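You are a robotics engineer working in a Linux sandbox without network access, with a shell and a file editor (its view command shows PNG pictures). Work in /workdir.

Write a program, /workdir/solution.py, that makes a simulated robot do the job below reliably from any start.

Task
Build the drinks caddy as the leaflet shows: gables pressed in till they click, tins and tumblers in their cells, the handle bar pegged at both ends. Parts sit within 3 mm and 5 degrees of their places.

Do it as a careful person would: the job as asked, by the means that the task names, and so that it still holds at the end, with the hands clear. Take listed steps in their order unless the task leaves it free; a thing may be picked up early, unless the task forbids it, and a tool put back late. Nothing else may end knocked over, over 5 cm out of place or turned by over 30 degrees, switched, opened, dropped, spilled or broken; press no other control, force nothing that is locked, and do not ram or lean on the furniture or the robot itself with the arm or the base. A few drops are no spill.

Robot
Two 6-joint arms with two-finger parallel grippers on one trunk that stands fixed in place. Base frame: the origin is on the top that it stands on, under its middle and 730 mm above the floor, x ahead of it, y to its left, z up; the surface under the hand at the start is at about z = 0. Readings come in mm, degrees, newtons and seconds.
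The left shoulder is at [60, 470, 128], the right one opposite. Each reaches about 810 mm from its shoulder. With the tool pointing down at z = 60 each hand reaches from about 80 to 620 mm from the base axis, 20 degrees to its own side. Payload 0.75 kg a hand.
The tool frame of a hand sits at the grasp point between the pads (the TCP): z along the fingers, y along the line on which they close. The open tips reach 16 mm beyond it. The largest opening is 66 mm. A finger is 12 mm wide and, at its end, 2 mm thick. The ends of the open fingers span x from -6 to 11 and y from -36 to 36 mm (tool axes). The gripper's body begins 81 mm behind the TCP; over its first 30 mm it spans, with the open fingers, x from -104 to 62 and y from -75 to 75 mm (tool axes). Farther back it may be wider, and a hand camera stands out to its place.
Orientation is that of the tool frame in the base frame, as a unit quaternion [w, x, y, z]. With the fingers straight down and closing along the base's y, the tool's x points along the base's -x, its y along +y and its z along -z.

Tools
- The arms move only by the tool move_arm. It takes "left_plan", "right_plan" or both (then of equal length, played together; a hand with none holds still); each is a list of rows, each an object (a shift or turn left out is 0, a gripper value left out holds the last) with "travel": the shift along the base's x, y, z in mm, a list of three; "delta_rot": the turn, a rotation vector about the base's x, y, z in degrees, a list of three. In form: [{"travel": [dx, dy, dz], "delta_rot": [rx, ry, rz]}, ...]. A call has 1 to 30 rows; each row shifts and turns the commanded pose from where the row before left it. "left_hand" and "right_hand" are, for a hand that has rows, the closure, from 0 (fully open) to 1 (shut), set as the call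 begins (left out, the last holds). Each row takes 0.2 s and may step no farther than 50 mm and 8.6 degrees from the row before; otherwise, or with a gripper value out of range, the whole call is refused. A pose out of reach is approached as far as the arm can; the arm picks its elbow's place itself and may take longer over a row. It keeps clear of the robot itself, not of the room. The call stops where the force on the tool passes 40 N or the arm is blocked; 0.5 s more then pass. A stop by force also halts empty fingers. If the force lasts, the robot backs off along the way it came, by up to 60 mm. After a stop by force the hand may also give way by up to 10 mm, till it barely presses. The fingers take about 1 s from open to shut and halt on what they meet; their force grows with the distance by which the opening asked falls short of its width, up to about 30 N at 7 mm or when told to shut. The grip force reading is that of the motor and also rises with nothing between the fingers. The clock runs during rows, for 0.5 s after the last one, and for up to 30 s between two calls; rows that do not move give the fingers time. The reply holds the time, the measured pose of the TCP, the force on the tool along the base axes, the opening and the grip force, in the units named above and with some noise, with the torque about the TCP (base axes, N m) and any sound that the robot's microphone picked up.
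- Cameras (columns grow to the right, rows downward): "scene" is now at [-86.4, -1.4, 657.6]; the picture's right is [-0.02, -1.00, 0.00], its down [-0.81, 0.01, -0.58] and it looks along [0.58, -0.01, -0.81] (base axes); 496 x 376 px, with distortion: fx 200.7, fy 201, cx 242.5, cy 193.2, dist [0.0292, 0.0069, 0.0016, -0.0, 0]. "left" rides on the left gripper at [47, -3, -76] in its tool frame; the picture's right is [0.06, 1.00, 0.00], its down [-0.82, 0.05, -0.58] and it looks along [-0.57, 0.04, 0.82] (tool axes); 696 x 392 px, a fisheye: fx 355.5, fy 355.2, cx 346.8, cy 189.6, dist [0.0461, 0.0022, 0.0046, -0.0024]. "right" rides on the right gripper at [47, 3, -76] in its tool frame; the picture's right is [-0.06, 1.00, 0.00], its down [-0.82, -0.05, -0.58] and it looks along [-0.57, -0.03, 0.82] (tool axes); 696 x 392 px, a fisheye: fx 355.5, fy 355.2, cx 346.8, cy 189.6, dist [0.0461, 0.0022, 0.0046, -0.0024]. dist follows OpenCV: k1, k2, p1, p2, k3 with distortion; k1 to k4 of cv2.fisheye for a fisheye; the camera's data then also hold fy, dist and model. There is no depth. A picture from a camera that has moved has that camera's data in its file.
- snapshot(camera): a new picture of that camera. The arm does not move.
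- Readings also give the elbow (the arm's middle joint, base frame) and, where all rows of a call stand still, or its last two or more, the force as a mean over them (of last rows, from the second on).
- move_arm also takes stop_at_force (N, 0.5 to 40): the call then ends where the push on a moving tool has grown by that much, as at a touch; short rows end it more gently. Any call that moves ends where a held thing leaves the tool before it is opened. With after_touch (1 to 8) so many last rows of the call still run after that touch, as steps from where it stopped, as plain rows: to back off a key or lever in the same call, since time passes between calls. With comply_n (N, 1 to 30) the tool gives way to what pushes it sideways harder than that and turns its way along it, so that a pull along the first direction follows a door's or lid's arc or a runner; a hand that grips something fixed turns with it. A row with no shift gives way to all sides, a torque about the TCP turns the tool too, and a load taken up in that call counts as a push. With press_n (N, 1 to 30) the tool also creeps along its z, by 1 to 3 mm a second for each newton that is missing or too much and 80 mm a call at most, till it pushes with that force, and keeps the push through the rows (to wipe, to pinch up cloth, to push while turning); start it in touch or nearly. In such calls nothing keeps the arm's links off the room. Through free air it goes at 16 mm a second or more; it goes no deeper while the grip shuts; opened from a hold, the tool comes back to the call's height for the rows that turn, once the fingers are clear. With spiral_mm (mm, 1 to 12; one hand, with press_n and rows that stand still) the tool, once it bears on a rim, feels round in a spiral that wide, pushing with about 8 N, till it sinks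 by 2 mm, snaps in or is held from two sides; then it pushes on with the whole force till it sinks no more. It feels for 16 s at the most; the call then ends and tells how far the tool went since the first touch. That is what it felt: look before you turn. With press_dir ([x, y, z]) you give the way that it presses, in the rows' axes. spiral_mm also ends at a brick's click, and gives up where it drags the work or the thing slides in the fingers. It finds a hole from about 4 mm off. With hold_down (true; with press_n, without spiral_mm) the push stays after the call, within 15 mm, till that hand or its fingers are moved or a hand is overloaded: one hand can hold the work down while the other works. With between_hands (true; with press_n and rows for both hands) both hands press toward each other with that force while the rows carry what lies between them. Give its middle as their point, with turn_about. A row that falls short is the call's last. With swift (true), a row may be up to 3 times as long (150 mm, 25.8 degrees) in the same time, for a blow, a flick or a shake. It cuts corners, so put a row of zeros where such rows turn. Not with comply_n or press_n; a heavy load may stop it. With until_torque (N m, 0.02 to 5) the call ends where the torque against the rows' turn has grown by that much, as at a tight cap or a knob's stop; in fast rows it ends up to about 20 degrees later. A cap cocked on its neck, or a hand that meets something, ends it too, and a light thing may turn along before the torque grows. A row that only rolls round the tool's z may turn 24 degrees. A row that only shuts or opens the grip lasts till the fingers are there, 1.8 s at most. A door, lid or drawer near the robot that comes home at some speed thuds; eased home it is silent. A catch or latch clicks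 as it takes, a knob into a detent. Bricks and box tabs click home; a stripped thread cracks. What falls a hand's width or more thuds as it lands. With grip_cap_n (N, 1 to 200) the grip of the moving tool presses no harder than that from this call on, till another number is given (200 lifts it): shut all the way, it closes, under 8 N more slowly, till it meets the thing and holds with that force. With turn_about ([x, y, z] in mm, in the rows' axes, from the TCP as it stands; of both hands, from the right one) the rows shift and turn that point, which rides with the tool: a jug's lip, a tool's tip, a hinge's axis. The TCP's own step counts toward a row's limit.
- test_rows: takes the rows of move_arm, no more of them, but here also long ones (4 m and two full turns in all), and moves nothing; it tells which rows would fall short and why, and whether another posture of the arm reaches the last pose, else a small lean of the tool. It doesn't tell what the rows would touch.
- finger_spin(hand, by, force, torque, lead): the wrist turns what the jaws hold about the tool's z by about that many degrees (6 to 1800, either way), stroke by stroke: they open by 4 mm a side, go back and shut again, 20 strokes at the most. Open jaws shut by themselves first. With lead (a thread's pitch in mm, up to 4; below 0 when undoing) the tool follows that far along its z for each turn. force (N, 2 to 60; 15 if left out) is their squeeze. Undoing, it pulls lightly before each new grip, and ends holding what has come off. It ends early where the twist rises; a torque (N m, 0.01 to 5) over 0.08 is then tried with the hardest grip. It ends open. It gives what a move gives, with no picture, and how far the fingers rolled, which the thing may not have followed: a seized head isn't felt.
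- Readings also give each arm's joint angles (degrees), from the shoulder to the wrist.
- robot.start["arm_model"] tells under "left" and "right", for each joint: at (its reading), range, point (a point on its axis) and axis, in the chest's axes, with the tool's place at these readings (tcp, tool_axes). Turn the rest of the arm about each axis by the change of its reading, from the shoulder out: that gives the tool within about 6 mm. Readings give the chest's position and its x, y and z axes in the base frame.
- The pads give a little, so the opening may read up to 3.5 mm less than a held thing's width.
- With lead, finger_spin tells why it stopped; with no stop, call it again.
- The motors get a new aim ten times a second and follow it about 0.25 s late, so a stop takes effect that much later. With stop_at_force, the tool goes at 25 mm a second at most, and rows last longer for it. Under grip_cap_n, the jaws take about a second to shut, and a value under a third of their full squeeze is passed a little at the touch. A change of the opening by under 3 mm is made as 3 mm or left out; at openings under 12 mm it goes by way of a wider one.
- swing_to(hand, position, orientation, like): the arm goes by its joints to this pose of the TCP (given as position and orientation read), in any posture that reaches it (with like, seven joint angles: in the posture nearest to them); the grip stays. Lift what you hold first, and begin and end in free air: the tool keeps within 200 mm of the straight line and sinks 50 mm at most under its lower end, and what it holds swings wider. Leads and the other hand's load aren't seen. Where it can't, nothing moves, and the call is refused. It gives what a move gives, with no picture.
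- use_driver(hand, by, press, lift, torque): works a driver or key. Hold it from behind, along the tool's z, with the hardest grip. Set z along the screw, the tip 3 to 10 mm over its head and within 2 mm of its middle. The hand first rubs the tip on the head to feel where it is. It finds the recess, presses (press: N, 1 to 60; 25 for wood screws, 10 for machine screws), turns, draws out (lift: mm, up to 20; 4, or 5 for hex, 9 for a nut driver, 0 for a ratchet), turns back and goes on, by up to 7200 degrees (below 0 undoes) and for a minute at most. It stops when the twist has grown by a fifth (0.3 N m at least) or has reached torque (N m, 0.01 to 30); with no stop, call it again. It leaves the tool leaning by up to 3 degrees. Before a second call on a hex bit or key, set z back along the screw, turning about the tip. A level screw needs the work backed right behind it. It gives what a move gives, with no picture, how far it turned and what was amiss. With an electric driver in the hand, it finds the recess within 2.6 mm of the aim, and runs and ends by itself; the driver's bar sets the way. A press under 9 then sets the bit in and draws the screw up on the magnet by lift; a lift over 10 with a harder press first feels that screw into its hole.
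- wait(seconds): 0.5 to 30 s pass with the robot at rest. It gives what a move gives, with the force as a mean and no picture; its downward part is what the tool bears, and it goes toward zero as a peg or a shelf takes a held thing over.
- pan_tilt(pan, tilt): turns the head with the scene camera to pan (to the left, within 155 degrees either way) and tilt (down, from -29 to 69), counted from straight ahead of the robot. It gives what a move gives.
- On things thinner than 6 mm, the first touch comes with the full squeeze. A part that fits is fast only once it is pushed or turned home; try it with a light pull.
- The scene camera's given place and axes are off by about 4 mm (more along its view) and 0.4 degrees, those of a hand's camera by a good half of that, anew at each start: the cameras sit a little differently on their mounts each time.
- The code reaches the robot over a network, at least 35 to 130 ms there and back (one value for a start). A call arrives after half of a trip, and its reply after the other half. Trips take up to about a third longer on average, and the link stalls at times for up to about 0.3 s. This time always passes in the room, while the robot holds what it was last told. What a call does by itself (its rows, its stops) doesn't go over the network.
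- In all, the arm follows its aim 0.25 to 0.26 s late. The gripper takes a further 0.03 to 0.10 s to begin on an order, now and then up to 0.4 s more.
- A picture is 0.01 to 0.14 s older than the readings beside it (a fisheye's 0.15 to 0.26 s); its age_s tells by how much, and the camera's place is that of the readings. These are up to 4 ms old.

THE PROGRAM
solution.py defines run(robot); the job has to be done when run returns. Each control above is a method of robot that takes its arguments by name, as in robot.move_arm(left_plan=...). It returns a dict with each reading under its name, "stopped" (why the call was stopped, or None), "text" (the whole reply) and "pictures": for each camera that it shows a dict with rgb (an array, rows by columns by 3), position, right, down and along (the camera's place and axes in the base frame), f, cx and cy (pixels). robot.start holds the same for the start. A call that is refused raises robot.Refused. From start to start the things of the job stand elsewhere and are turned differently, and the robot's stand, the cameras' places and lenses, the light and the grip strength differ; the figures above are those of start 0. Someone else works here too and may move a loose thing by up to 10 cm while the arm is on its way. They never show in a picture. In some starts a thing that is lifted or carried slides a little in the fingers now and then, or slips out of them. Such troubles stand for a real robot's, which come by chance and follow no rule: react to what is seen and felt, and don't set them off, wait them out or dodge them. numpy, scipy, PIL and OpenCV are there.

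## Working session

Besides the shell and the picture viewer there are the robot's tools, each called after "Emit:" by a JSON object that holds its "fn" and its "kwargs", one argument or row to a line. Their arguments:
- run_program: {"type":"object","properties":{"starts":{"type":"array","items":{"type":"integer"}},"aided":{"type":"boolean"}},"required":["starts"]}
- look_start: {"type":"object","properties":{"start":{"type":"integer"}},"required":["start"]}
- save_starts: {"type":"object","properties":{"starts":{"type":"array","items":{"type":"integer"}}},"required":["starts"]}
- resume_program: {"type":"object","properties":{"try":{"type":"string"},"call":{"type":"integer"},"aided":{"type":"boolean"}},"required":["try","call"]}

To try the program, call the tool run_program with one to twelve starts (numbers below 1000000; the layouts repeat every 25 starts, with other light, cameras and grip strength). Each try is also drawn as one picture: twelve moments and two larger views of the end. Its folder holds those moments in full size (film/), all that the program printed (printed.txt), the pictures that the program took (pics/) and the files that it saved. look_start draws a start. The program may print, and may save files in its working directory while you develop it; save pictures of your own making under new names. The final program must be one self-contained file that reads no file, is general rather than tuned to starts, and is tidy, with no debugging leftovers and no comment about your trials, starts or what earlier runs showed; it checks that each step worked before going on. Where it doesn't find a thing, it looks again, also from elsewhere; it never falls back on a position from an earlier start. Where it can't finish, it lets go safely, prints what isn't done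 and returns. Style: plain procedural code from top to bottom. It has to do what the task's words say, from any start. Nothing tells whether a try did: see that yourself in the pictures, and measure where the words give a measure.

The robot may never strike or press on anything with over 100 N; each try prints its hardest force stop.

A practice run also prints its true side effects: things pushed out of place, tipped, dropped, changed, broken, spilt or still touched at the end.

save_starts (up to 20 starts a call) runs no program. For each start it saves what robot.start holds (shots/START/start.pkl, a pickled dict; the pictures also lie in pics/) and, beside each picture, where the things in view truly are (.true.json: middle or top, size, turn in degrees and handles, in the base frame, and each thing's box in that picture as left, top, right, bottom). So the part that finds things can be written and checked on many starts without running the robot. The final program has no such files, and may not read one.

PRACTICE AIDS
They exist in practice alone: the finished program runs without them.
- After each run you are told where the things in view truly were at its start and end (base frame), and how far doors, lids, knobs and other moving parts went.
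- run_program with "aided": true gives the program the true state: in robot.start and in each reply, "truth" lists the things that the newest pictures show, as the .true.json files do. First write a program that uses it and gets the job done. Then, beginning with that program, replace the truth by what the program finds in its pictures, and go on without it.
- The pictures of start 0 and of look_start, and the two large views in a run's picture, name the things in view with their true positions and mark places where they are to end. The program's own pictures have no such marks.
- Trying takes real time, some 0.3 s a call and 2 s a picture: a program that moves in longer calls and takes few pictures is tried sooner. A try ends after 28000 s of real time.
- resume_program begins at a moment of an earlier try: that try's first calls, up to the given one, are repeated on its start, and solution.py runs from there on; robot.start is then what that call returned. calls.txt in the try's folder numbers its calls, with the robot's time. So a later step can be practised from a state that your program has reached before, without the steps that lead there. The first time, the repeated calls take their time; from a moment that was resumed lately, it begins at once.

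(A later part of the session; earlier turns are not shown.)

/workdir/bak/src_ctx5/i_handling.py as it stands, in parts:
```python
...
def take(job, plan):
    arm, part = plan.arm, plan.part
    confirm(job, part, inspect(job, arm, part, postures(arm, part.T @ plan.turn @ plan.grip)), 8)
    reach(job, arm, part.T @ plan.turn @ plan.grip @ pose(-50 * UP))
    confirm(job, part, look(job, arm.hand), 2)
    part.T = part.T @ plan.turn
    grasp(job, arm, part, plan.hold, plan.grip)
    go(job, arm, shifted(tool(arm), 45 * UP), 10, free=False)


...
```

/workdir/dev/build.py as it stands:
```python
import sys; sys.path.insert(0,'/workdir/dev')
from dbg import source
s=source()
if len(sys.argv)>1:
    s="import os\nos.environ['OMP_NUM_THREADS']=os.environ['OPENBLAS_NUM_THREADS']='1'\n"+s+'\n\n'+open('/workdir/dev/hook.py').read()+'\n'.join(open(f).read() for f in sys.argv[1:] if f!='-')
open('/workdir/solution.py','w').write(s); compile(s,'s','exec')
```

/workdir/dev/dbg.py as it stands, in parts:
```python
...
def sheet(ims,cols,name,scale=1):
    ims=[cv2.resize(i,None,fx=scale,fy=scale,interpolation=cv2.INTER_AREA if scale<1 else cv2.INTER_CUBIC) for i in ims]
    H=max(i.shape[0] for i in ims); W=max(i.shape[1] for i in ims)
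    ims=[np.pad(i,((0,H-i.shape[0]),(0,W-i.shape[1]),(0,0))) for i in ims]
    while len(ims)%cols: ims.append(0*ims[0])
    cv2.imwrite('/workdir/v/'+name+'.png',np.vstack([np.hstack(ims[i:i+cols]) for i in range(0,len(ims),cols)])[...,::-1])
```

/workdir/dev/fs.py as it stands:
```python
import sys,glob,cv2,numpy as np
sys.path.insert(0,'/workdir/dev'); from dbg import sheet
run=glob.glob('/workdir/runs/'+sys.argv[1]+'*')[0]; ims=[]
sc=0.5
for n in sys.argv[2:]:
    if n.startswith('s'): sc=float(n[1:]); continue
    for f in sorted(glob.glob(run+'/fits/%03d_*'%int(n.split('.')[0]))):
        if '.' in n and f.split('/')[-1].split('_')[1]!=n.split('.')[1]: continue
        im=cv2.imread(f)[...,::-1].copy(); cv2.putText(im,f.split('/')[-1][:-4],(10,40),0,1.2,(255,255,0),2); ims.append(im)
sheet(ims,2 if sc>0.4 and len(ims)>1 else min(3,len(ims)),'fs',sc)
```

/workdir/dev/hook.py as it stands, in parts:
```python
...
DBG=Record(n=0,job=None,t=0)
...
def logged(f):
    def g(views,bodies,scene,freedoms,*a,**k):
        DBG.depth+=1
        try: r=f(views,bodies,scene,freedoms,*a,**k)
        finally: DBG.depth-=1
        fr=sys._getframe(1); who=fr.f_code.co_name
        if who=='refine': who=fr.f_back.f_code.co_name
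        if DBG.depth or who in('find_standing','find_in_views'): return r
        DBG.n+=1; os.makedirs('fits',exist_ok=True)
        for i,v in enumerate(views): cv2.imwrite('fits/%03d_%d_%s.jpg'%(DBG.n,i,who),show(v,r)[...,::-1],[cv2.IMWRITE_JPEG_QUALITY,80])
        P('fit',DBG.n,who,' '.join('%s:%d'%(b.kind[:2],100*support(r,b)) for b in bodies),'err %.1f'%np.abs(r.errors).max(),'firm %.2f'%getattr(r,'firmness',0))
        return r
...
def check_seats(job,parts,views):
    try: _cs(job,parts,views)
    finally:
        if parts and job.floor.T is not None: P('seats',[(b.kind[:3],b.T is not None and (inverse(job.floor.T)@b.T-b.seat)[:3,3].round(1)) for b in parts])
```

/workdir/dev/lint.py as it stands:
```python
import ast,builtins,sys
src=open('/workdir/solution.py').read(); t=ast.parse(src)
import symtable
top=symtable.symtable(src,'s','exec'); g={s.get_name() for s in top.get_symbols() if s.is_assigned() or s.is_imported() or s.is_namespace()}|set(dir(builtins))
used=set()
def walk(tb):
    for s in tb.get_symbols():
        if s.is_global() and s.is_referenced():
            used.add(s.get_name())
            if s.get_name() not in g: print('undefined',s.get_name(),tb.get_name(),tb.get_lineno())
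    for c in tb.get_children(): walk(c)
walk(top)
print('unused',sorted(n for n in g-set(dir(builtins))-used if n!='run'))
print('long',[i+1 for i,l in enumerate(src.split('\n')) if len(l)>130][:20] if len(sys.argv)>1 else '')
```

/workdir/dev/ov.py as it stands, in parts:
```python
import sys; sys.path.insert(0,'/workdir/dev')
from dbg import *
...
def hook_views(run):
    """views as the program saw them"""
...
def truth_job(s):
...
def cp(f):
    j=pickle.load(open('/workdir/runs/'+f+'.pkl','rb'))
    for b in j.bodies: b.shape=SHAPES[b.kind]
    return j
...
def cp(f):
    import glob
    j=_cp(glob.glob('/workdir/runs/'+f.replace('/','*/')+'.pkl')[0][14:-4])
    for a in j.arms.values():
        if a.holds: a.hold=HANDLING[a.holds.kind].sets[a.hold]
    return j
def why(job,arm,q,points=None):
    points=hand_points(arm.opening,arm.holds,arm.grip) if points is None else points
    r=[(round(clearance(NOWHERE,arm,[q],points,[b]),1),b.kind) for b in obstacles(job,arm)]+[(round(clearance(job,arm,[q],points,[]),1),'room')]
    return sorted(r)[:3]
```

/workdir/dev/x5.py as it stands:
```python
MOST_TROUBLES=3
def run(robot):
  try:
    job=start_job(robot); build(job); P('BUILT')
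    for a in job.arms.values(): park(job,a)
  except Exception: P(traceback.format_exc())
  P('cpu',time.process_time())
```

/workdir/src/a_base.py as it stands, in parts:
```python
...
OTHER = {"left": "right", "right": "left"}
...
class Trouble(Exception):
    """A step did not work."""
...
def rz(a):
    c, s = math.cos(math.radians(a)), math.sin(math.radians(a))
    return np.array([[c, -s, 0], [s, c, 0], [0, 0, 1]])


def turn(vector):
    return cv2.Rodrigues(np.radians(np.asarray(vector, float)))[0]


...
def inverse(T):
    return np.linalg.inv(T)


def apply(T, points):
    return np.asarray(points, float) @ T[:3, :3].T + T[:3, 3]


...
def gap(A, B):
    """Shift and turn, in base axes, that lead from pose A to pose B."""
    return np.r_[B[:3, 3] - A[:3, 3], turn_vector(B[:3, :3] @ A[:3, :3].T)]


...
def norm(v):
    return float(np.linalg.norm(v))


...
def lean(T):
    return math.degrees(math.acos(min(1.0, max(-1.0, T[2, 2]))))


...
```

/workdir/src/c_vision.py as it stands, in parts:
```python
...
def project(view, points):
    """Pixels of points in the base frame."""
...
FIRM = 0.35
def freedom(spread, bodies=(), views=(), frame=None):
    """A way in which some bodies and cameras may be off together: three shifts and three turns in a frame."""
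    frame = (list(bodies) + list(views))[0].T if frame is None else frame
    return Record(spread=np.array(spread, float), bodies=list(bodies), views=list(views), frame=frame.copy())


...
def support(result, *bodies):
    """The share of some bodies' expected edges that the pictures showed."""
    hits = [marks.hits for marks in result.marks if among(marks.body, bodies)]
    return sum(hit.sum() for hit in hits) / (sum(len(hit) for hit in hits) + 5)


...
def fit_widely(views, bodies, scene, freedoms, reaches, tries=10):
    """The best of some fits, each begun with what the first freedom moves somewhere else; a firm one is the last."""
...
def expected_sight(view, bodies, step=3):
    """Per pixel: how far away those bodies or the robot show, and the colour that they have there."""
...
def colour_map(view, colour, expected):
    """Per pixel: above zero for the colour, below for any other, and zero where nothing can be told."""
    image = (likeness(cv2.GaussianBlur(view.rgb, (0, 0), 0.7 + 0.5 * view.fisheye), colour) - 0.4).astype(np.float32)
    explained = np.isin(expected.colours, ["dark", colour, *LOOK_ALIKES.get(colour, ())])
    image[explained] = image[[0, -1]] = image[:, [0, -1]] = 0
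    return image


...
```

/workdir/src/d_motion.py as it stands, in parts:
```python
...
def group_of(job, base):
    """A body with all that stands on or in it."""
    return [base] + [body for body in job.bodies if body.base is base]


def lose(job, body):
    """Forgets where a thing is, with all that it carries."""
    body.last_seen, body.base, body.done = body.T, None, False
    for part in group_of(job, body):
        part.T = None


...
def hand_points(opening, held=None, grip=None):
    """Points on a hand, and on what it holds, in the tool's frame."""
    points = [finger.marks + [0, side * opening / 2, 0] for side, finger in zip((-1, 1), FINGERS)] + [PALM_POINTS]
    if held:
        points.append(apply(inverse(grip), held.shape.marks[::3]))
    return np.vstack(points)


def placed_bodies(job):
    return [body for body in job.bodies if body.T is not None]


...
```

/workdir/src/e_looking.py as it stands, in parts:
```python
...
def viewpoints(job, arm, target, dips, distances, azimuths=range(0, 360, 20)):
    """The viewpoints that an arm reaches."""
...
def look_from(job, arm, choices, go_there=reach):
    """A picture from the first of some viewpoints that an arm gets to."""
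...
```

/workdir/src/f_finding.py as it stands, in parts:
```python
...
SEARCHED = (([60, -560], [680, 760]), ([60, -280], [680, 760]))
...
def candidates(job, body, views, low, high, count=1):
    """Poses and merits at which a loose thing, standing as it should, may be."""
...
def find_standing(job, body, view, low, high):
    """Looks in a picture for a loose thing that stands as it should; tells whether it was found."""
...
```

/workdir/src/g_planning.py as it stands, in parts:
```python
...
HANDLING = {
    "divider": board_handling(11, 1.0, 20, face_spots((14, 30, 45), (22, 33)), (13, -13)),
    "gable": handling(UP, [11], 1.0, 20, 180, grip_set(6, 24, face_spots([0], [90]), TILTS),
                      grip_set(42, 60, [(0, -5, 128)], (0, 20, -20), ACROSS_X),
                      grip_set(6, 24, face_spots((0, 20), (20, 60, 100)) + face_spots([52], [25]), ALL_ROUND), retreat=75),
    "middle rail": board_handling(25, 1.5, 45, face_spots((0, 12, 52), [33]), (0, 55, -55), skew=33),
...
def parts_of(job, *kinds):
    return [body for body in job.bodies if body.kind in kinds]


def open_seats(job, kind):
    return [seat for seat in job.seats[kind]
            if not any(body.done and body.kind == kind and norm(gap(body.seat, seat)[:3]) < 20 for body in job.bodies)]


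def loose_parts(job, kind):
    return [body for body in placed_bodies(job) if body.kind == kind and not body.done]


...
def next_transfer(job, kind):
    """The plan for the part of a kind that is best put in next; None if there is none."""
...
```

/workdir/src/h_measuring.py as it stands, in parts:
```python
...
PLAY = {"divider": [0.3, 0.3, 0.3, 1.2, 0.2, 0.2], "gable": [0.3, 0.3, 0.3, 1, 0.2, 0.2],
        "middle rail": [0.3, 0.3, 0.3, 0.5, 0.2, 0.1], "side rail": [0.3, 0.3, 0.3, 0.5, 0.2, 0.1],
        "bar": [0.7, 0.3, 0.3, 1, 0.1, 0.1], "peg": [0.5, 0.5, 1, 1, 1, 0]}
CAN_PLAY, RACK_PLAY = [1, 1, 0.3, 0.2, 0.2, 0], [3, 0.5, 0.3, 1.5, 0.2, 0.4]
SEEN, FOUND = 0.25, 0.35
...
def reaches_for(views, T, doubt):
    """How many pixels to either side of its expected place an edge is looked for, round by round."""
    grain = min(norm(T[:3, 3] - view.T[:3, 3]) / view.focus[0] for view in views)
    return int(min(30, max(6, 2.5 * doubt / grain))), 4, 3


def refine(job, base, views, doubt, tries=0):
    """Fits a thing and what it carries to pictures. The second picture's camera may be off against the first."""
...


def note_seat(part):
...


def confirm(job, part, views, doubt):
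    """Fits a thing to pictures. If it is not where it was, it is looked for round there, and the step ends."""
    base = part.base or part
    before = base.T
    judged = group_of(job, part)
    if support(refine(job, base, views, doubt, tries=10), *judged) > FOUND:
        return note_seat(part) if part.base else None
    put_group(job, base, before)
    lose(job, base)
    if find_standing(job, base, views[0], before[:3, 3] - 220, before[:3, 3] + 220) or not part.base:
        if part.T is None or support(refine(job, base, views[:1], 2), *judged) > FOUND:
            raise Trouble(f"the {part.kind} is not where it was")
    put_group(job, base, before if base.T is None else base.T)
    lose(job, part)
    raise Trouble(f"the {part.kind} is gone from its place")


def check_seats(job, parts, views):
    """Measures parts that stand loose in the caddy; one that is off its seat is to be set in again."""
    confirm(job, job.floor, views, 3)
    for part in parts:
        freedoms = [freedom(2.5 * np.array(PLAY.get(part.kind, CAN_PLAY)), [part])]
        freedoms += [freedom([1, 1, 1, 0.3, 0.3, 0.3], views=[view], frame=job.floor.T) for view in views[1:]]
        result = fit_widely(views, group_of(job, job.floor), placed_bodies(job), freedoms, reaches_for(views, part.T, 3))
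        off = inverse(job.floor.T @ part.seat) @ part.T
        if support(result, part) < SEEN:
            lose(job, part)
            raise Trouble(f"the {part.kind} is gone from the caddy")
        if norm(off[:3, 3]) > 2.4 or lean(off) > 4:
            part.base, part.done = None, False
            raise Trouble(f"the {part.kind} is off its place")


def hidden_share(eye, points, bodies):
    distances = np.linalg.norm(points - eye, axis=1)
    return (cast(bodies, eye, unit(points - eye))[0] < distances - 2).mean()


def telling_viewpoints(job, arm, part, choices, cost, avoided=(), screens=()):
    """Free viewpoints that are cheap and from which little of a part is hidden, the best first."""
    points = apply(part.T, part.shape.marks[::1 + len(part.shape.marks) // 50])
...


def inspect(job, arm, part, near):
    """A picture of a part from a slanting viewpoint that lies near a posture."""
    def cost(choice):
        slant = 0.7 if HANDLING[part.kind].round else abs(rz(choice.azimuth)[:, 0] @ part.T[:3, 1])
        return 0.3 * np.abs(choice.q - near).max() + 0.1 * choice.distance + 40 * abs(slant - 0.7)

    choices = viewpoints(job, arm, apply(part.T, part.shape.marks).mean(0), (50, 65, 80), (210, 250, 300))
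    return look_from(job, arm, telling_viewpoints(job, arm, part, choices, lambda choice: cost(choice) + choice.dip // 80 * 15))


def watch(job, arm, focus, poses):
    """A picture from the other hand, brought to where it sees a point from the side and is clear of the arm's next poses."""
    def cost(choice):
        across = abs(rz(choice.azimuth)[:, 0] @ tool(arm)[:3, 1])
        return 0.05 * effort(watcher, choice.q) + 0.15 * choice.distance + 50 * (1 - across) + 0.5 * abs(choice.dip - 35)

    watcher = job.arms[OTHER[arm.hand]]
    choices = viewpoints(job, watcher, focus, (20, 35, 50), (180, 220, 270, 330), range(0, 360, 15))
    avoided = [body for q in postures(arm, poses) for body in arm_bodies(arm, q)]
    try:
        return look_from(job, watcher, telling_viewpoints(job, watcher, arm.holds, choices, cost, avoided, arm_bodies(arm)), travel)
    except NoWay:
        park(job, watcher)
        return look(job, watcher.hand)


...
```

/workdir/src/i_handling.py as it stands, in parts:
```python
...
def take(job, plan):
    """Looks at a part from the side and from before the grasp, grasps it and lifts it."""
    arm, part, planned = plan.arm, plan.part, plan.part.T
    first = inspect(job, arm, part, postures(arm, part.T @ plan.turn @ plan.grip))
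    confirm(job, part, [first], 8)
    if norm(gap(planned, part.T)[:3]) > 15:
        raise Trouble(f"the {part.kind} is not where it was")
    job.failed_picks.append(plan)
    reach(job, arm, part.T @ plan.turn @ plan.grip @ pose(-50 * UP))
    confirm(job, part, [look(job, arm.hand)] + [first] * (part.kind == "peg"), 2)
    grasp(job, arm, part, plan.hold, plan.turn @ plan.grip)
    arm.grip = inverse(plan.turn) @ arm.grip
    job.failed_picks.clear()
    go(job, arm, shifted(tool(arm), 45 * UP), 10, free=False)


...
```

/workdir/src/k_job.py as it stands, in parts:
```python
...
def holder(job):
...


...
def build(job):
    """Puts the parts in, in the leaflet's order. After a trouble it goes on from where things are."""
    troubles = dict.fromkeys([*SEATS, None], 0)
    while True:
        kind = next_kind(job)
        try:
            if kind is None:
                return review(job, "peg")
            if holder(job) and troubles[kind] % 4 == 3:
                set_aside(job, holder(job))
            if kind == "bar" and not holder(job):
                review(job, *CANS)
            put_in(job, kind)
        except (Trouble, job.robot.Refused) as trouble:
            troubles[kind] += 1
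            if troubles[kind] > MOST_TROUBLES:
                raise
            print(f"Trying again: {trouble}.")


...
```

```bash
cd /workdir && ./lg 028 "====" 130 | grep -v -E "held moved|checkpoint| at " | cut -c1-150
```

```text
[0 0] ==== tumbler
[13 978] fit 1 confirm tu:73 err 1.3 firm 0.59
[15 980] fit 2 confirm tu:73 err 0.5 firm 0.58
[15 980] grasp tumbler right 53 [569.2 -326.4 1.7] lean 0 tool [0.47 -0.2 -0.86]
[20 988] got [-0.4 0.1 -0.3 -0 -0.1 -0 ] 51.5
[25 1002] fit 3 measure_hold fl:57 di:51 di:61 ga:58 ga:75 mi:65 si:86 si:33 or:0 le:46 be:68 tu:77 tu:78 tu:75 err 1.6 firm 0.56
[29 1006] fit 4 measure_hold fl:56 di:47 di:70 ga:46 ga:75 mi:0 si:71 si:34 or:0 le:66 be:56 tu:58 tu:74 tu:85 err 2.1 firm 0.84
[35 1014] fit 5 measure_hold fl:48 di:45 di:62 ga:8 ga:70 mi:20 si:76 si:30 or:0 le:23 be:6 tu:84 tu:66 tu:89 err 0.6 firm 0.86
[39 1017] fit 6 measure_hold fl:38 di:48 di:70 ga:23 ga:74 mi:0 si:74 si:31 or:0 le:18 be:0 tu:81 tu:64 tu:79 err 0.8 firm 0.68
[42 1021] fit 7 confirm fl:0 di:0 di:53 ga:0 ga:85 mi:18 si:59 si:25 or:0 le:65 be:35 tu:75 tu:0 tu:85 err 1.4 firm 0.77
[42 1021] fit 8 check_seats fl:0 di:0 di:53 ga:0 ga:85 mi:18 si:59 si:0 or:0 le:65 be:40 tu:75 tu:0 tu:85 err 0.4 firm 0.68
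[42 1021] seats [('tum', ([-0.3, 1 , 0.3]))]
[42 1021] after [215 28 59]
[47 1035] fit 9 confirm fl:67 di:73 di:53 ga:80 ga:74 mi:65 si:70 si:78 or:66 le:86 be:85 tu:84 tu:77 tu:87 err 1.6 firm 0.72
[47 1035] fit 10 check_seats fl:67 di:73 di:54 ga:80 ga:74 mi:65 si:70 si:77 or:65 le:86 be:85 tu:84 tu:76 tu:87 err 0.7 firm 0.25
[47 1035] fit 11 check_seats fl:69 di:73 di:53 ga:80 ga:74 mi:65 si:71 si:77 or:65 le:86 be:85 tu:84 tu:76 tu:87 err 0.6 firm 0.87
[47 1035] fit 12 check_seats fl:69 di:73 di:53 ga:80 ga:74 mi:65 si:70 si:78 or:65 le:86 be:85 tu:84 tu:76 tu:88 err 0.7 firm 0.82
[47 1035] fit 13 check_seats fl:68 di:73 di:54 ga:80 ga:74 mi:65 si:70 si:78 or:65 le:86 be:85 tu:82 tu:78 tu:88 err 0.9 firm 0.77
[47 1035] fit 14 check_seats fl:68 di:73 di:55 ga:80 ga:74 mi:65 si:71 si:78 or:65 le:86 be:85 tu:82 tu:78 tu:88 err 1.1 firm 0.67
[47 1035] fit 15 check_seats fl:66 di:73 di:55 ga:80 ga:74 mi:66 si:71 si:78 or:65 le:86 be:85 tu:82 tu:78 tu:87 err 1.0 firm 0.78
[47 1035] seats [('ora', ([-1.1, -0.9, -0.4])), ('lem', ([1.2, -1 , -0.7])), ('ber', ([-1.1, 0.8, -0.8])), ('tum', ([0.7, -0.2, 1.1])), ('tum', ([-0.4
[47 1035] ==== bar
[49 1045] fit 16 confirm ba:76 err 2.5 firm 0.22
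[49 1045] TROUBLE bar the bar is not where it was ['take']
[53 1053] fit 17 confirm fl:59 di:65 di:62 ga:72 ga:63 mi:55 si:73 si:85 or:82 le:81 be:87 tu:79 tu:75 tu:82 err 1.4 firm 0.67
[53 1053] fit 18 check_seats fl:61 di:65 di:61 ga:73 ga:63 mi:55 si:72 si:85 or:85 le:81 be:87 tu:79 tu:76 tu:80 err 0.5 firm 0.41
[53 1053] fit 19 check_seats fl:61 di:65 di:62 ga:73 ga:63 mi:55 si:72 si:85 or:85 le:81 be:87 tu:79 tu:76 tu:81 err 0.4 firm 0.67
[53 1053] fit 20 check_seats fl:60 di:65 di:62 ga:72 ga:63 mi:54 si:72 si:85 or:85 le:78 be:84 tu:79 tu:75 tu:81 err 0.7 firm 0.85
[53 1053] fit 21 check_seats fl:60 di:65 di:63 ga:72 ga:63 mi:55 si:75 si:85 or:85 le:78 be:84 tu:78 tu:75 tu:81 err 1.2 firm 0.60
[53 1053] fit 22 check_seats fl:60 di:65 di:63 ga:72 ga:63 mi:55 si:74 si:85 or:85 le:78 be:84 tu:78 tu:76 tu:81 err 0.9 firm 0.59
[53 1053] fit 23 check_seats fl:60 di:65 di:63 ga:72 ga:63 mi:56 si:75 si:85 or:85 le:78 be:84 tu:78 tu:76 tu:81 err 1.0 firm 0.66
[53 1053] seats [('ora', ([-0.9, -0.7, -0.1])), ('lem', ([1.6, -0.9, -0.5])), ('ber', ([-1 , 0.9, -0.7])), ('tum', ([0.6, -0.1, 1.3])), ('tum', ([-0.5
[53 1053] ==== bar
[55 1060] fit 24 confirm ba:66 err 2.5 firm 0.20
[55 1060] TROUBLE bar the bar is not where it was ['take']
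[59 1069] fit 25 confirm fl:51 di:61 di:63 ga:74 ga:68 mi:50 si:86 si:67 or:82 le:81 be:65 tu:67 tu:78 tu:83 err 1.4 firm 0.66
[59 1069] fit 26 check_seats fl:51 di:62 di:63 ga:74 ga:68 mi:50 si:86 si:67 or:82 le:81 be:66 tu:66 tu:78 tu:83 err 0.6 firm 0.66
[59 1069] fit 27 check_seats fl:51 di:62 di:63 ga:75 ga:68 mi:50 si:86 si:68 or:82 le:85 be:66 tu:67 tu:78 tu:83 err 0.6 firm 0.84
[59 1069] fit 28 check_seats fl:50 di:62 di:63 ga:75 ga:68 mi:50 si:86 si:67 or:82 le:85 be:66 tu:68 tu:78 tu:82 err 0.3 firm 0.21
[59 1069] fit 29 check_seats fl:51 di:63 di:64 ga:75 ga:68 mi:50 si:86 si:68 or:82 le:85 be:66 tu:71 tu:78 tu:83 err 0.7 firm 0.53
[59 1069] fit 30 check_seats fl:51 di:63 di:64 ga:74 ga:68 mi:49 si:87 si:67 or:82 le:85 be:66 tu:71 tu:82 tu:83 err 1.1 firm 0.72
[59 1069] fit 31 check_seats fl:51 di:63 di:64 ga:74 ga:68 mi:49 si:87 si:67 or:82 le:85 be:66 tu:72 tu:82 tu:81 err 1.1 firm 0.57
[59 1069] seats [('ora', ([-0.7, -0.8, -0.3])), ('lem', ([1.2, -0.8, -0.6])), ('ber', ([-1.2, 1.3, -0.3])), ('tum', ([0.2, 0.3, -0.1])), ('tum', ([-0.
[59 1069] ==== bar
[61 1078] fit 32 confirm ba:74 err 0.8 firm 0.02
[63 1082] fit 33 confirm ba:60 err 0.4 firm 0.01
[63 1082] grasp bar left 16 [482.8 76.7 8.5] lean 1 tool [0.04 -0.42 -0.91]
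[70 1095] TROUBLE bar the fingers did not get the bar ['take', 'grasp', 'grasp']
[74 1104] fit 34 confirm fl:78 di:60 di:68 ga:77 ga:75 mi:52 si:74 si:69 or:73 le:84 be:77 tu:75 tu:83 tu:72 err 1.5 firm 0.69
[74 1104] fit 35 check_seats fl:78 di:61 di:68 ga:77 ga:75 mi:51 si:74 si:69 or:75 le:84 be:78 tu:74 tu:83 tu:72 err 0.7 firm 0.50
[74 1104] fit 36 check_seats fl:78 di:61 di:68 ga:77 ga:75 mi:50 si:74 si:69 or:75 le:86 be:78 tu:74 tu:83 tu:72 err 0.4 firm 0.56
[74 1104] fit 37 check_seats fl:79 di:60 di:68 ga:77 ga:73 mi:50 si:74 si:69 or:75 le:86 be:79 tu:74 tu:83 tu:73 err 2.5 firm 0.28
[74 1104] fit 38 check_seats fl:79 di:61 di:68 ga:77 ga:74 mi:50 si:74 si:69 or:75 le:86 be:76 tu:73 tu:83 tu:72 err 0.9 firm 0.59
[74 1104] fit 39 check_seats fl:79 di:61 di:68 ga:77 ga:74 mi:50 si:74 si:69 or:75 le:86 be:76 tu:72 tu:83 tu:72 err 0.5 firm 0.69
[74 1104] fit 40 check_seats fl:79 di:61 di:67 ga:77 ga:75 mi:50 si:74 si:69 or:75 le:86 be:78 tu:73 tu:80 tu:74 err 0.9 firm 0.60
[74 1104] seats [('ora', ([-0.9, -0.7, -0.1])), ('lem', ([1.3, -1 , -0.3])), ('ber', ([-1.9, 0.7, -0.3])), ('tum', ([0.1, 0.5, 0.9])), ('tum', ([-1 , 
[74 1104] ==== bar
[76 1115] fit 41 confirm ba:68 err 0.2 firm 0.08
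[78 1119] fit 42 confirm ba:54 err 0.2 firm 0.01
[78 1119] grasp bar left 16 [482.8 77 8.1] lean 1 tool [0.05 -0.57 -0.82]
[85 1131] TROUBLE bar the fingers did not get the bar ['take', 'grasp', 'grasp']
[85 1131] Traceback (most recent call last):
 File "solution.py", line 2424, in run
 job=start_job(robot); build(job); P('BUILT')
 File "solution.py", line 2280, in build
 put_in(job, kind)
 File "solution.py", line 2349, in put_in
 try: _put(job,kind)
 File "solution.py", line 2239, in put_in
 take(job, job.plan)
 File "solution.py", line 1966, in take
 grasp(job, arm, part, plan.hold, plan.turn @ plan.grip)
 File "solution.py", line 2409, in grasp
 P('grasp',part.kind,arm.hand,hold.width,(part.T[:3,3]).round(1),'lean %.0f'%lean(part.T),'tool',(part.T@grip)[:3,2]); _grasp(job,arm,part,hold,grip);
 File "solution.py", line 1951, in grasp
 raise Trouble(f"the fingers did not get the {part.kind}")
<run_path>.Trouble: the fingers did not get the bar

[85 1131] cpu 31.813984827
```

```bash
cd /workdir && python dev/fs.py 028 16 24 32 33 s0.45; grep walls runs/02[3-6]*/log.txt | sed -e 's/array//g' -e 's/  */ /g' | cut -c1-400
```

```text
runs/023_start40/log.txt:[52 121] walls [770. 610. 880.] [('floor', ([225., 25., 14.])), ('plate ', ([265., 272., 1.])), ('rail r', ([ 235., -244., 1.])), ('bar', ([488., 76., 8.])), ('orange', ([506., 295., 0.])), ('lemon ', ([411., 161., -0.])), ('berry ', ([465., 415., -0.])), ('tumble', ([ 435., -214., -0.])), ('tumble', ([410., -75., -0.])), ('tumble', ([ 567., -334., -1.])), ('peg', ([ 296.,
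```

View /workdir/v/fs.png

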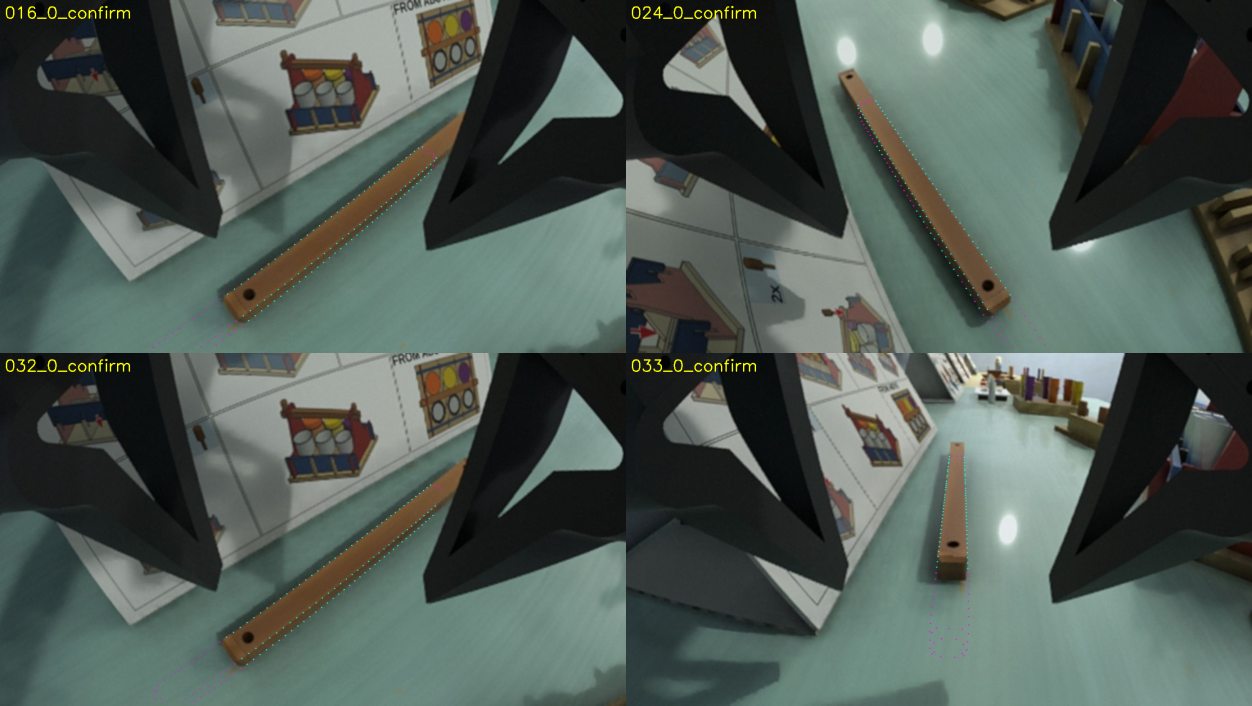

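```bash
cd /workdir && export OMP_NUM_THREADS=1 OPENBLAS_NUM_THREADS=1 && cat > dev/t4.py <<'E'
import sys; sys.path.insert(0,'/workdir/dev')
from ov import *
V=[v for v in hook_views('/workdir/runs/023_start40') if v.camera=='scene'][::-1]
job=truth_job(15); bar=parts_of(job,'bar')[0]; T0=bar.T; print(T0[:3,3]); ims=[]
for b in job.bodies[job.bodies.index(bar):]: b.T=None
for v in V[:2]:
    for T,m in candidates(job,bar,[v],*SEARCHED[0],count=4):
        bar.T=T; r=refine(job,bar,[v],5); print(T[:3,3].round(),round(m,2),bar.T[:3,3].round(),round(support(r,bar),2),round(r.firmness,2))
    bar.T=None
    cm=colour_map(v,'brown',expected_sight(v,placed_bodies(job))); u=project(v,T0[:3,3]).astype(int)
    sl=np.s_[u[1]-30:u[1]+30,u[0]-70:u[0]+70]
    ims+=[v.rgb[sl].clip(0,255).astype(np.uint8),np.dstack([(cm[sl]*255+102).clip(0,255)]*3).astype(np.uint8)]
sheet(ims,2,'z',4)
E
python dev/t4.py
```

```text
[485.  25.   8.]
[492.  80.   8.] 0.42 [491.  79.   8.] 0.72 0.3
[491. 166.   8.] 0.29 [488. 164.   8.] 0.44 0.13
[ 281. -554.    8.] 0.23 [ 279. -557.    8.] 0.48 0.14
[502. -72.   8.] 0.21 [501. -70.   8.] 0.38 0.04
[500.  28.   8.] 0.47 [499.  29.   8.] 0.78 0.44
[496. 115.   8.] 0.36 [495. 114.   8.] 0.6 0.12
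[ 329. -608.    8.] 0.21 [ 324. -612.    8.] 0.37 0.18
[ 277. -529.    8.] 0.16 [ 273. -534.    8.] 0.27 0.01
```

View /workdir/v/z.png

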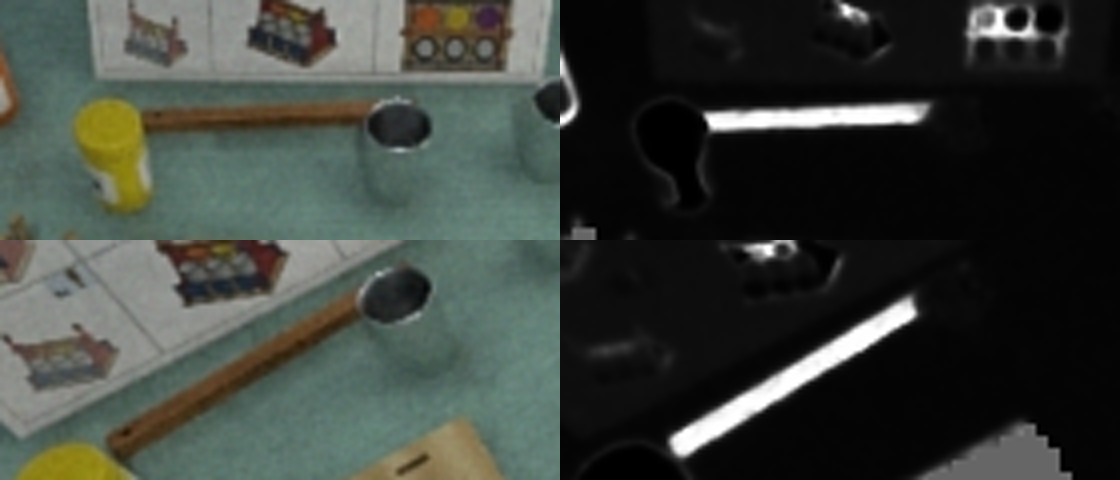

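```bash
cd /workdir && export OMP_NUM_THREADS=1 OPENBLAS_NUM_THREADS=1 && python - <<'E'
import sys; sys.path.insert(0,'/workdir/dev'); from ed import *
cut('h','def confirm(','def hidden_share(','''def confirm(job, part, views, doubt):
    """Fits a thing to pictures, and looks round there unless it fits firmly. If it is not where it was, the step ends."""
    def worth(result):
        return support(result, *group) + 0.5 * result.firmness

    base, before = part.base or part, part.T
    group, result = group_of(job, base), refine(job, base, views, doubt, tries=10)
    if part.kind != "peg" and (result.firmness < FIRM or support(result, *group) < FOUND):
        base.last_seen = base.T
        found = find_standing(job, base, views[0], before[:3, 3] - 220, before[:3, 3] + 220)
        if found and worth(found := refine(job, base, views, 3, tries=10)) > worth(result) + 0.05:
            result = found
        for body, T in zip(group, result.poses):
            body.T = T
    for lost in (base, part):
        if support(result, *group_of(job, lost)) < FOUND:
            lose(job, lost)
            raise Trouble(f"the {lost.kind} is gone from its place")
    if part.base:
        note_seat(part)
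    if norm(gap(before, part.T)[:3]) > 15:
        raise Trouble(f"the {part.kind} is not where it was")


def check_seats(job, parts, views):
    """Measures parts that stand loose in the caddy; those that are off their seats are to be set in again."""
    confirm(job, job.floor, views, 3)
    for part in parts:
        freedoms = [freedom(2.5 * np.array(PLAY.get(part.kind, CAN_PLAY)), [part])]
        freedoms += [freedom([1, 1, 1, 0.3, 0.3, 0.3], views=[view], frame=job.floor.T) for view in views[1:]]
        result = fit_widely(views, group_of(job, job.floor), placed_bodies(job), freedoms, reaches_for(views, part.T, 3), 3)
        off = inverse(job.floor.T @ part.seat) @ part.T
        if support(result, part) < SEEN:
            lose(job, part)
        elif norm(off[:3, 3] * [1, 1, 0.6]) > 2.4 or lean(off) > 4:
            part.base, part.done = None, False
    for part in parts:
        if not part.done:
            raise Trouble(f"the {part.kind} is off its place")


''')
sub('i','''    arm, part, planned = plan.arm, plan.part, plan.part.T
''','''    arm, part = plan.arm, plan.part
''')
sub('i','''    if norm(gap(planned, part.T)[:3]) > 15:
        raise Trouble(f"the {part.kind} is not where it was")
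''','')
sub('k','if kind == "bar" and not holder(job):','if kind == "bar" and not troubles[kind]:')
E
python - <<'E'
s=open('/workdir/dev/hook.py').read()
s=s.replace("if DBG.depth or who in('find_standing','find_in_views'): return r","if DBG.depth or who in('find_standing','find_in_views','check_seats'): return r")
s=s.replace("' '.join('%s:%d'%(b.kind[:2],100*support(r,b)) for b in bodies)","' '.join('%s:%d'%(b.kind[:2],100*support(r,b)) for b in (bodies if len(bodies)<4 else [b for b in bodies if not getattr(b,'done',0) and b.kind!='floor']))+' all:%d'%(100*support(r,*bodies))")
s=s.replace("(inverse(job.floor.T)@b.T-b.seat)[:3,3].round(1)) for b in parts])","(inverse(job.floor.T)@b.T-b.seat)[:3,3].round(1).tolist()) for b in parts])")
open('/workdir/dev/hook.py','w').write(s)
E
ls runs/028*/ | grep cp; python dev/build.py dev/x5.py; python dev/lint.py x | head -1; echo /workdir/runs/028_start40/cp_527.pkl > dev/resume.txt
```

```text
cp_527.pkl
cp_534.pkl
cp_540.pkl
cp_555.pkl
cp_570.pkl
unused ['FINGER', 'FINGERTIP', 'RIM_SECTION', 'angle', 'true_state']
```

Emit:
{"fn": "resume_program", "kwargs": {
  "try": "028_start40",
  "call": 527
}}

```text
start 40: the program ran to its end; ended at 1096 s after 40 calls; force stops 0; side effects: none; picture: runs/029_start40/film.png
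truly, at the start (base frame, mm): caddy floor middle [224.0, 25.0, 6.0], turned -4.0 degrees; divider middle [252.0, 248.0, 41.0], turned -110.0 degrees; side rail middle [152.0, -266.0, 35.0], turned -74.0 degrees; handle peg middle [278.0, -199.0, 40.0], turned 106.0 degrees; divider middle [237.0, 205.0, 41.0], turned -110.0 degrees; side rail middle [195.0, -254.0, 35.0], turned -74.0 degrees; handle peg middle [295.0, -257.0, 40.0], turned 106.0 degrees; middle rail middle [239.0, -241.0, 35.0], turned -74.0 degrees; handle bar middle [485.0, 25.0, 8.0], turned -86.0 degrees; orange powder tin middle [496.0, 292.0, 44.0], turned 3.0 degrees; steel tumbler middle [408.0, -73.0, 42.0], turned -168.0 degrees; lemon powder tin middle [404.0, 159.0, 44.0], turned 118.0 degrees; steel tumbler middle [435.0, -210.0, 42.0], turned -94.0 degrees; berry powder tin middle [453.0, 408.0, 44.0], turned -135.0 degrees; steel tumbler middle [567.0, -328.0, 42.0], turned -70.0 degrees; gable middle [283.0, 332.0, 89.0], turned -110.0 degrees
truly, at the end (base frame, mm): caddy floor middle [215.0, 27.0, 6.0], turned 60.0 degrees; divider middle [231.0, 56.0, 32.0], turned 60.0 degrees; side rail middle [157.0, 61.0, 37.0], turned -120.0 degrees; handle peg middle [278.0, -199.0, 40.0], turned 106.0 degrees; divider middle [198.0, -1.0, 32.0], turned -120.0 degrees; side rail middle [271.0, -6.0, 37.0], turned -120.0 degrees; handle peg middle [295.0, -257.0, 40.0], turned 106.0 degrees; middle rail middle [215.0, 27.0, 37.0], turned -120.0 degrees; handle bar middle [216.0, 30.0, 140.0], turned -120.0 degrees; orange powder tin middle [152.0, -15.0, 56.0], turned -48.0 degrees; steel tumbler middle [209.0, -47.0, 54.0], turned -160.0 degrees; lemon powder tin middle [187.0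, 44.0, 56.0], turned 97.0 degrees; steel tumbler middle [243.0, 11.0, 54.0], turned -64.0 degrees; berry powder tin middle [217.0, 100.0, 56.0], turned -163.0 degrees; steel tumbler middle [275.0, 67.0, 54.0], turned 41.0 degrees; gable middle [265.0, 113.0, 80.0], turned -120.0 degrees
Trying again: the bar is not where it was.
Trying again: the left camera finds no place to look from.
Trying again: the left camera finds no place to look from.
Trying again: the left camera finds no place to look from.
```

```bash
cd /workdir && ./lg 029 "====" 130 | grep -v -E "checkpoint|^ " | cut -c1-150
```

```text
[5 1035] ==== bar
[7 1042] fit 2 confirm ba:80 all:80 err 2.0 firm 0.32
[7 1042] fit 3 confirm ba:91 all:91 err 0.6 firm 0.49
[7 1042] TROUBLE bar the bar is not where it was ['take', 'confirm']
[7 1042] ==== bar
[9 1046] fit 4 confirm ba:94 all:94 err 1.5 firm 0.64
[11 1050] fit 5 confirm ba:84 all:84 err 1.0 firm 0.49
[11 1050] grasp bar left 16 [486.2 25.6 9.3] lean 1 tool [0.04 -0.42 -0.91]
[16 1058] got [0.3 0 1.6 0 -0.1 0 ] 15.4
[21 1069] fit 6 measure_hold ba:78 all:84 err 1.4 firm 0.41
[21 1069] held moved [1.2 -0.2 -2.4 0.1 0 -0.1] floor [0.1 -0.1 -0.2 -0.1 0.1 0.2]
[22 1071] at 244 [-244.4 -0.8 -0.3 -0.1 -0.1 0 ] [10.1 -0.6 1.3]
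[23 1072] at 236 [-235.9 -0.9 -0.4 -0.1 -0.1 -0 ] [9.4 -1.1 -0.1]
[25 1072] fit 7 measure_hold ba:80 all:87 err 1.4 firm 0.49
[25 1072] held moved [0.2 0 0.4 -0.1 0.2 -0 ] floor [-0.1 -0.1 0 -0 -0 -0.1]
[26 1075] at 232.5 [-231.1 0.9 0.9 -0.1 -0.1 0.1] [-0.5 0 -4.5]
[27 1076] at 230 [-229.3 0.6 -0.3 0 0.1 0 ] [10.7 -1.5 0.7]
[28 1078] at 222 [-222.7 0.4 -0.4 -0.1 0.1 0.2] [11.2 -2 0.1]
[29 1084] at 38 [-38.7 0.7 -0.6 0.2 0 0.2] [-4 5.9 -0.3]
[31 1084] fit 8 measure_hold ba:79 all:84 err 1.6 firm 0.37
[31 1084] held moved [-0 -0.1 -0.2 0.4 -0.4 -0.2] floor [0 0.8 0.1 0.1 0 0 ]
[32 1086] at 34.5 [-35.1 0.7 -1.3 -0 0.2 0 ] [-4 5 -1.1]
[33 1088] at 32 [-31.8 0.8 -0 0 0.1 0.1] [-4.6 4.6 -4.8]
[34 1089] at 24 [-25.3 0.7 -0.9 0.1 0.1 0.1] [-4 6.1 -1.8]
[35 1092] at 3.0 [-4 0.5 -0.6 0.1 -0 0.1] [-4.4 7.1 -2.3]
[37 1092] fit 9 measure_hold ba:73 all:82 err 1.8 firm 0.36
[37 1092] held moved [-0.3 -0.1 -0.2 0.3 0.1 0.1] floor [-0.6 -0.2 0.2 0 0 0 ]
[40 1096] fit 10 confirm all:86 err 1.3 firm 0.79
[40 1096] after [215 28 60]
[40 1096] ==== peg
[40 1096] TROUBLE peg the left camera finds no place to look from ['take', 'inspect', 'look_from']
[40 1096] ==== peg
[40 1096] TROUBLE peg the left camera finds no place to look from ['take', 'inspect', 'look_from']
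[40 1096] ==== peg
[40 1096] TROUBLE peg the left camera finds no place to look from ['take', 'inspect', 'look_from']
[40 1096] ==== peg
[40 1096] TROUBLE peg the left camera finds no place to look from ['take', 'inspect', 'look_from']
[40 1096] Traceback (most recent call last):
<run_path>.NoWay: the left camera finds no place to look from

[40 1096] cpu 23.43227098
```

```bash
cd /workdir && export OMP_NUM_THREADS=1 OPENBLAS_NUM_THREADS=1 && ls runs/029*/ | grep cp; cat > dev/t5.py <<'E'
import sys; sys.path.insert(0,'/workdir/dev')
from ov import *
job=cp('029/cp_567')
for part in loose_parts(job,'peg'):
    for seat in open_seats(job,'peg'):
        for f in (plan_direct,plan_handover):
            p=f(job,part,seat)
            print(part.T[:3,3].round(),seat[0,3],f.__name__,p and (p.arm.hand,round(p.cost),p.hold.width,(part.T@p.turn@p.grip)[:3,2]))
p=next_transfer(job,'peg'); arm=p.arm; part=p.part
ch=viewpoints(job,arm,part.T[:3,3],(35,50,65,80),(170,210,250,300)); print(len(ch))
for c in ch[:12]: print(c.azimuth,c.dip,c.distance,why(job,arm,c.q,hand_points(66)))
E
python dev/t5.py | sed -e 's/np.float64//g' -e 's/array//'
```

```text
cp_534.pkl
cp_567.pkl
[ 296. -257.   46.] -111.0 plan_direct ('right', 32, 16, ([ 0.04,  0.04, -1.  ]))
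[ 296. -257.   46.] -111.0 plan_handover ('right', 124, 16, ([ 0.04,  0.04, -1.  ]))
[ 296. -257.   46.] 111.0 plan_direct ('right', 55, 16, ([ 0.42, -0.28, -0.86]))
[ 296. -257.   46.] 111.0 plan_handover ('right', 124, 16, ([ 0.04,  0.04, -1.  ]))
[ 280. -198.   40.] -111.0 plan_direct ('right', 32, 16, ([ 0.06,  0.01, -1.  ]))
[ 280. -198.   40.] -111.0 plan_handover ('right', 125, 16, ([ 0.06,  0.01, -1.  ]))
[ 280. -198.   40.] 111.0 plan_direct ('left', 46, 16, ([ 0.05, -0.7 , -0.71]))
[ 280. -198.   40.] 111.0 plan_handover ('right', 125, 16, ([ 0.06,  0.01, -1.  ]))
16
260 35 170 [((-67.9), 'palm'), ((-38.6), 'finger'), ((-9.7), 'finger')]
260 35 210 [((-67.9), 'palm'), ((-42.9), 'finger'), ((-17.7), 'finger')]
260 35 250 [((-60.3), 'palm'), ((-49.7), 'finger'), ((-22.0), 'finger')]
260 35 300 [((-37.9), 'palm'), ((-25.5), 'link'), ((-20.7), 'finger')]
280 35 170 [((-56.0), 'finger'), ((-54.0), 'palm'), ((9.0), 'gable')]
280 35 210 [((-44.6), 'palm'), ((-44.4), 'finger'), ((-6.0), 'finger')]
280 35 250 [((-49.1), 'palm'), ((-25.2), 'finger'), ((-22.6), 'finger')]
280 35 300 [((-35.3), 'palm'), ((-22.5), 'finger'), ((-19.0), 'finger')]
300 35 170 [((-46.3), 'palm'), ((-27.3), 'finger'), ((5.4), 'gable')]
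300 35 210 [((-32.6), 'palm'), ((-26.9), 'finger'), ((1.0), 'bar')]
300 35 250 [((-28.4), 'palm'), ((-18.6), 'finger'), ((5.2), 'bar')]
300 35 300 [((-28.4), 'palm'), ((-16.6), 'finger'), ((0.8), 'gable')]
```

```bash
cd /workdir && python - <<'E'
import sys; sys.path.insert(0,'/workdir/dev'); from ed import *
cut('h','def inspect(','def watch(','''def inspect(job, arm, part, near):
    """A slanting picture of a part, from a viewpoint near a posture of an arm or else from the other hand."""
    def cost(choice):
        slant = 0.7 if HANDLING[part.kind].round else abs(rz(choice.azimuth)[:, 0] @ part.T[:3, 1])
        steep = 15 * (abs(choice.dip - 57) > 10)
        return 0.3 * np.abs(choice.q - near).max() + 0.1 * choice.distance + 40 * abs(slant - 0.7) + steep

    def look_with(looker):
        choices = viewpoints(job, looker, apply(part.T, part.shape.marks).mean(0), (35, 50, 65, 80), (210, 250, 300))
        return look_from(job, looker, telling_viewpoints(job, looker, part, choices, cost))

    with contextlib.suppress(NoWay):
        return look_with(arm)
    near = job.arms[OTHER[arm.hand]].q
    return look_with(job.arms[OTHER[arm.hand]])


''')
E
python dev/build.py dev/x5.py; echo /workdir/runs/029_start40/cp_567.pkl > dev/resume.txt
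```

```text
(no output)
```

Emit:
{"fn": "resume_program", "kwargs": {
  "try": "029_start40",
  "call": 567
}}

```text
start 40: the program ran to its end; ended at 1317 s after 101 calls; force stops 0; side effects: caddy peg0 is still touched; picture: runs/030_start40/film.png
truly, at the start (base frame, mm): caddy floor middle [224.0, 25.0, 6.0], turned -4.0 degrees; divider middle [252.0, 248.0, 41.0], turned -110.0 degrees; side rail middle [152.0, -266.0, 35.0], turned -74.0 degrees; handle peg middle [278.0, -199.0, 40.0], turned 106.0 degrees; divider middle [237.0, 205.0, 41.0], turned -110.0 degrees; side rail middle [195.0, -254.0, 35.0], turned -74.0 degrees; handle peg middle [295.0, -257.0, 40.0], turned 106.0 degrees; middle rail middle [239.0, -241.0, 35.0], turned -74.0 degrees; handle bar middle [485.0, 25.0, 8.0], turned -86.0 degrees; orange powder tin middle [496.0, 292.0, 44.0], turned 3.0 degrees; steel tumbler middle [408.0, -73.0, 42.0], turned -168.0 degrees; lemon powder tin middle [404.0, 159.0, 44.0], turned 118.0 degrees; steel tumbler middle [435.0, -210.0, 42.0], turned -94.0 degrees; berry powder tin middle [453.0, 408.0, 44.0], turned -135.0 degrees; steel tumbler middle [567.0, -328.0, 42.0], turned -70.0 degrees; gable middle [283.0, 332.0, 89.0], turned -110.0 degrees
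truly, at the end (base frame, mm): caddy floor middle [215.0, 27.0, 6.0], turned 60.0 degrees; divider middle [231.0, 56.0, 32.0], turned 60.0 degrees; side rail middle [157.0, 61.0, 37.0], turned -120.0 degrees; handle peg middle [379.0, -60.0, 167.0], turned -1.0 degrees; divider middle [198.0, -1.0, 32.0], turned -120.0 degrees; side rail middle [272.0, -6.0, 37.0], turned -120.0 degrees; handle peg middle [294.0, -256.0, 40.0], turned 106.0 degrees; middle rail middle [215.0, 27.0, 37.0], turned -121.0 degrees; handle bar middle [215.0, 27.0, 140.0], turned -120.0 degrees; orange powder tin middle [152.0, -15.0, 56.0], turned -48.0 degrees; steel tumbler middle [209.0, -47.0, 54.0], turned -160.0 degrees; lemon powder tin middle [187.0, 44.0, 56.0], turned 97.0 degrees; steel tumbler middle [243.0, 11.0, 54.0], turned -65.0 degrees; berry powder tin middle [217.0, 100.0, 56.0], turned -163.0 degrees; steel tumbler middle [275.0, 67.0, 54.0], turned 41.0 degrees; gable middle [265.0, 113.0, 80.0], turned -120.0 degrees
Trying again: the peg does not go home.
Trying again: the peg does not show in the fingers.
Trying again: the peg does not show in the fingers.
```

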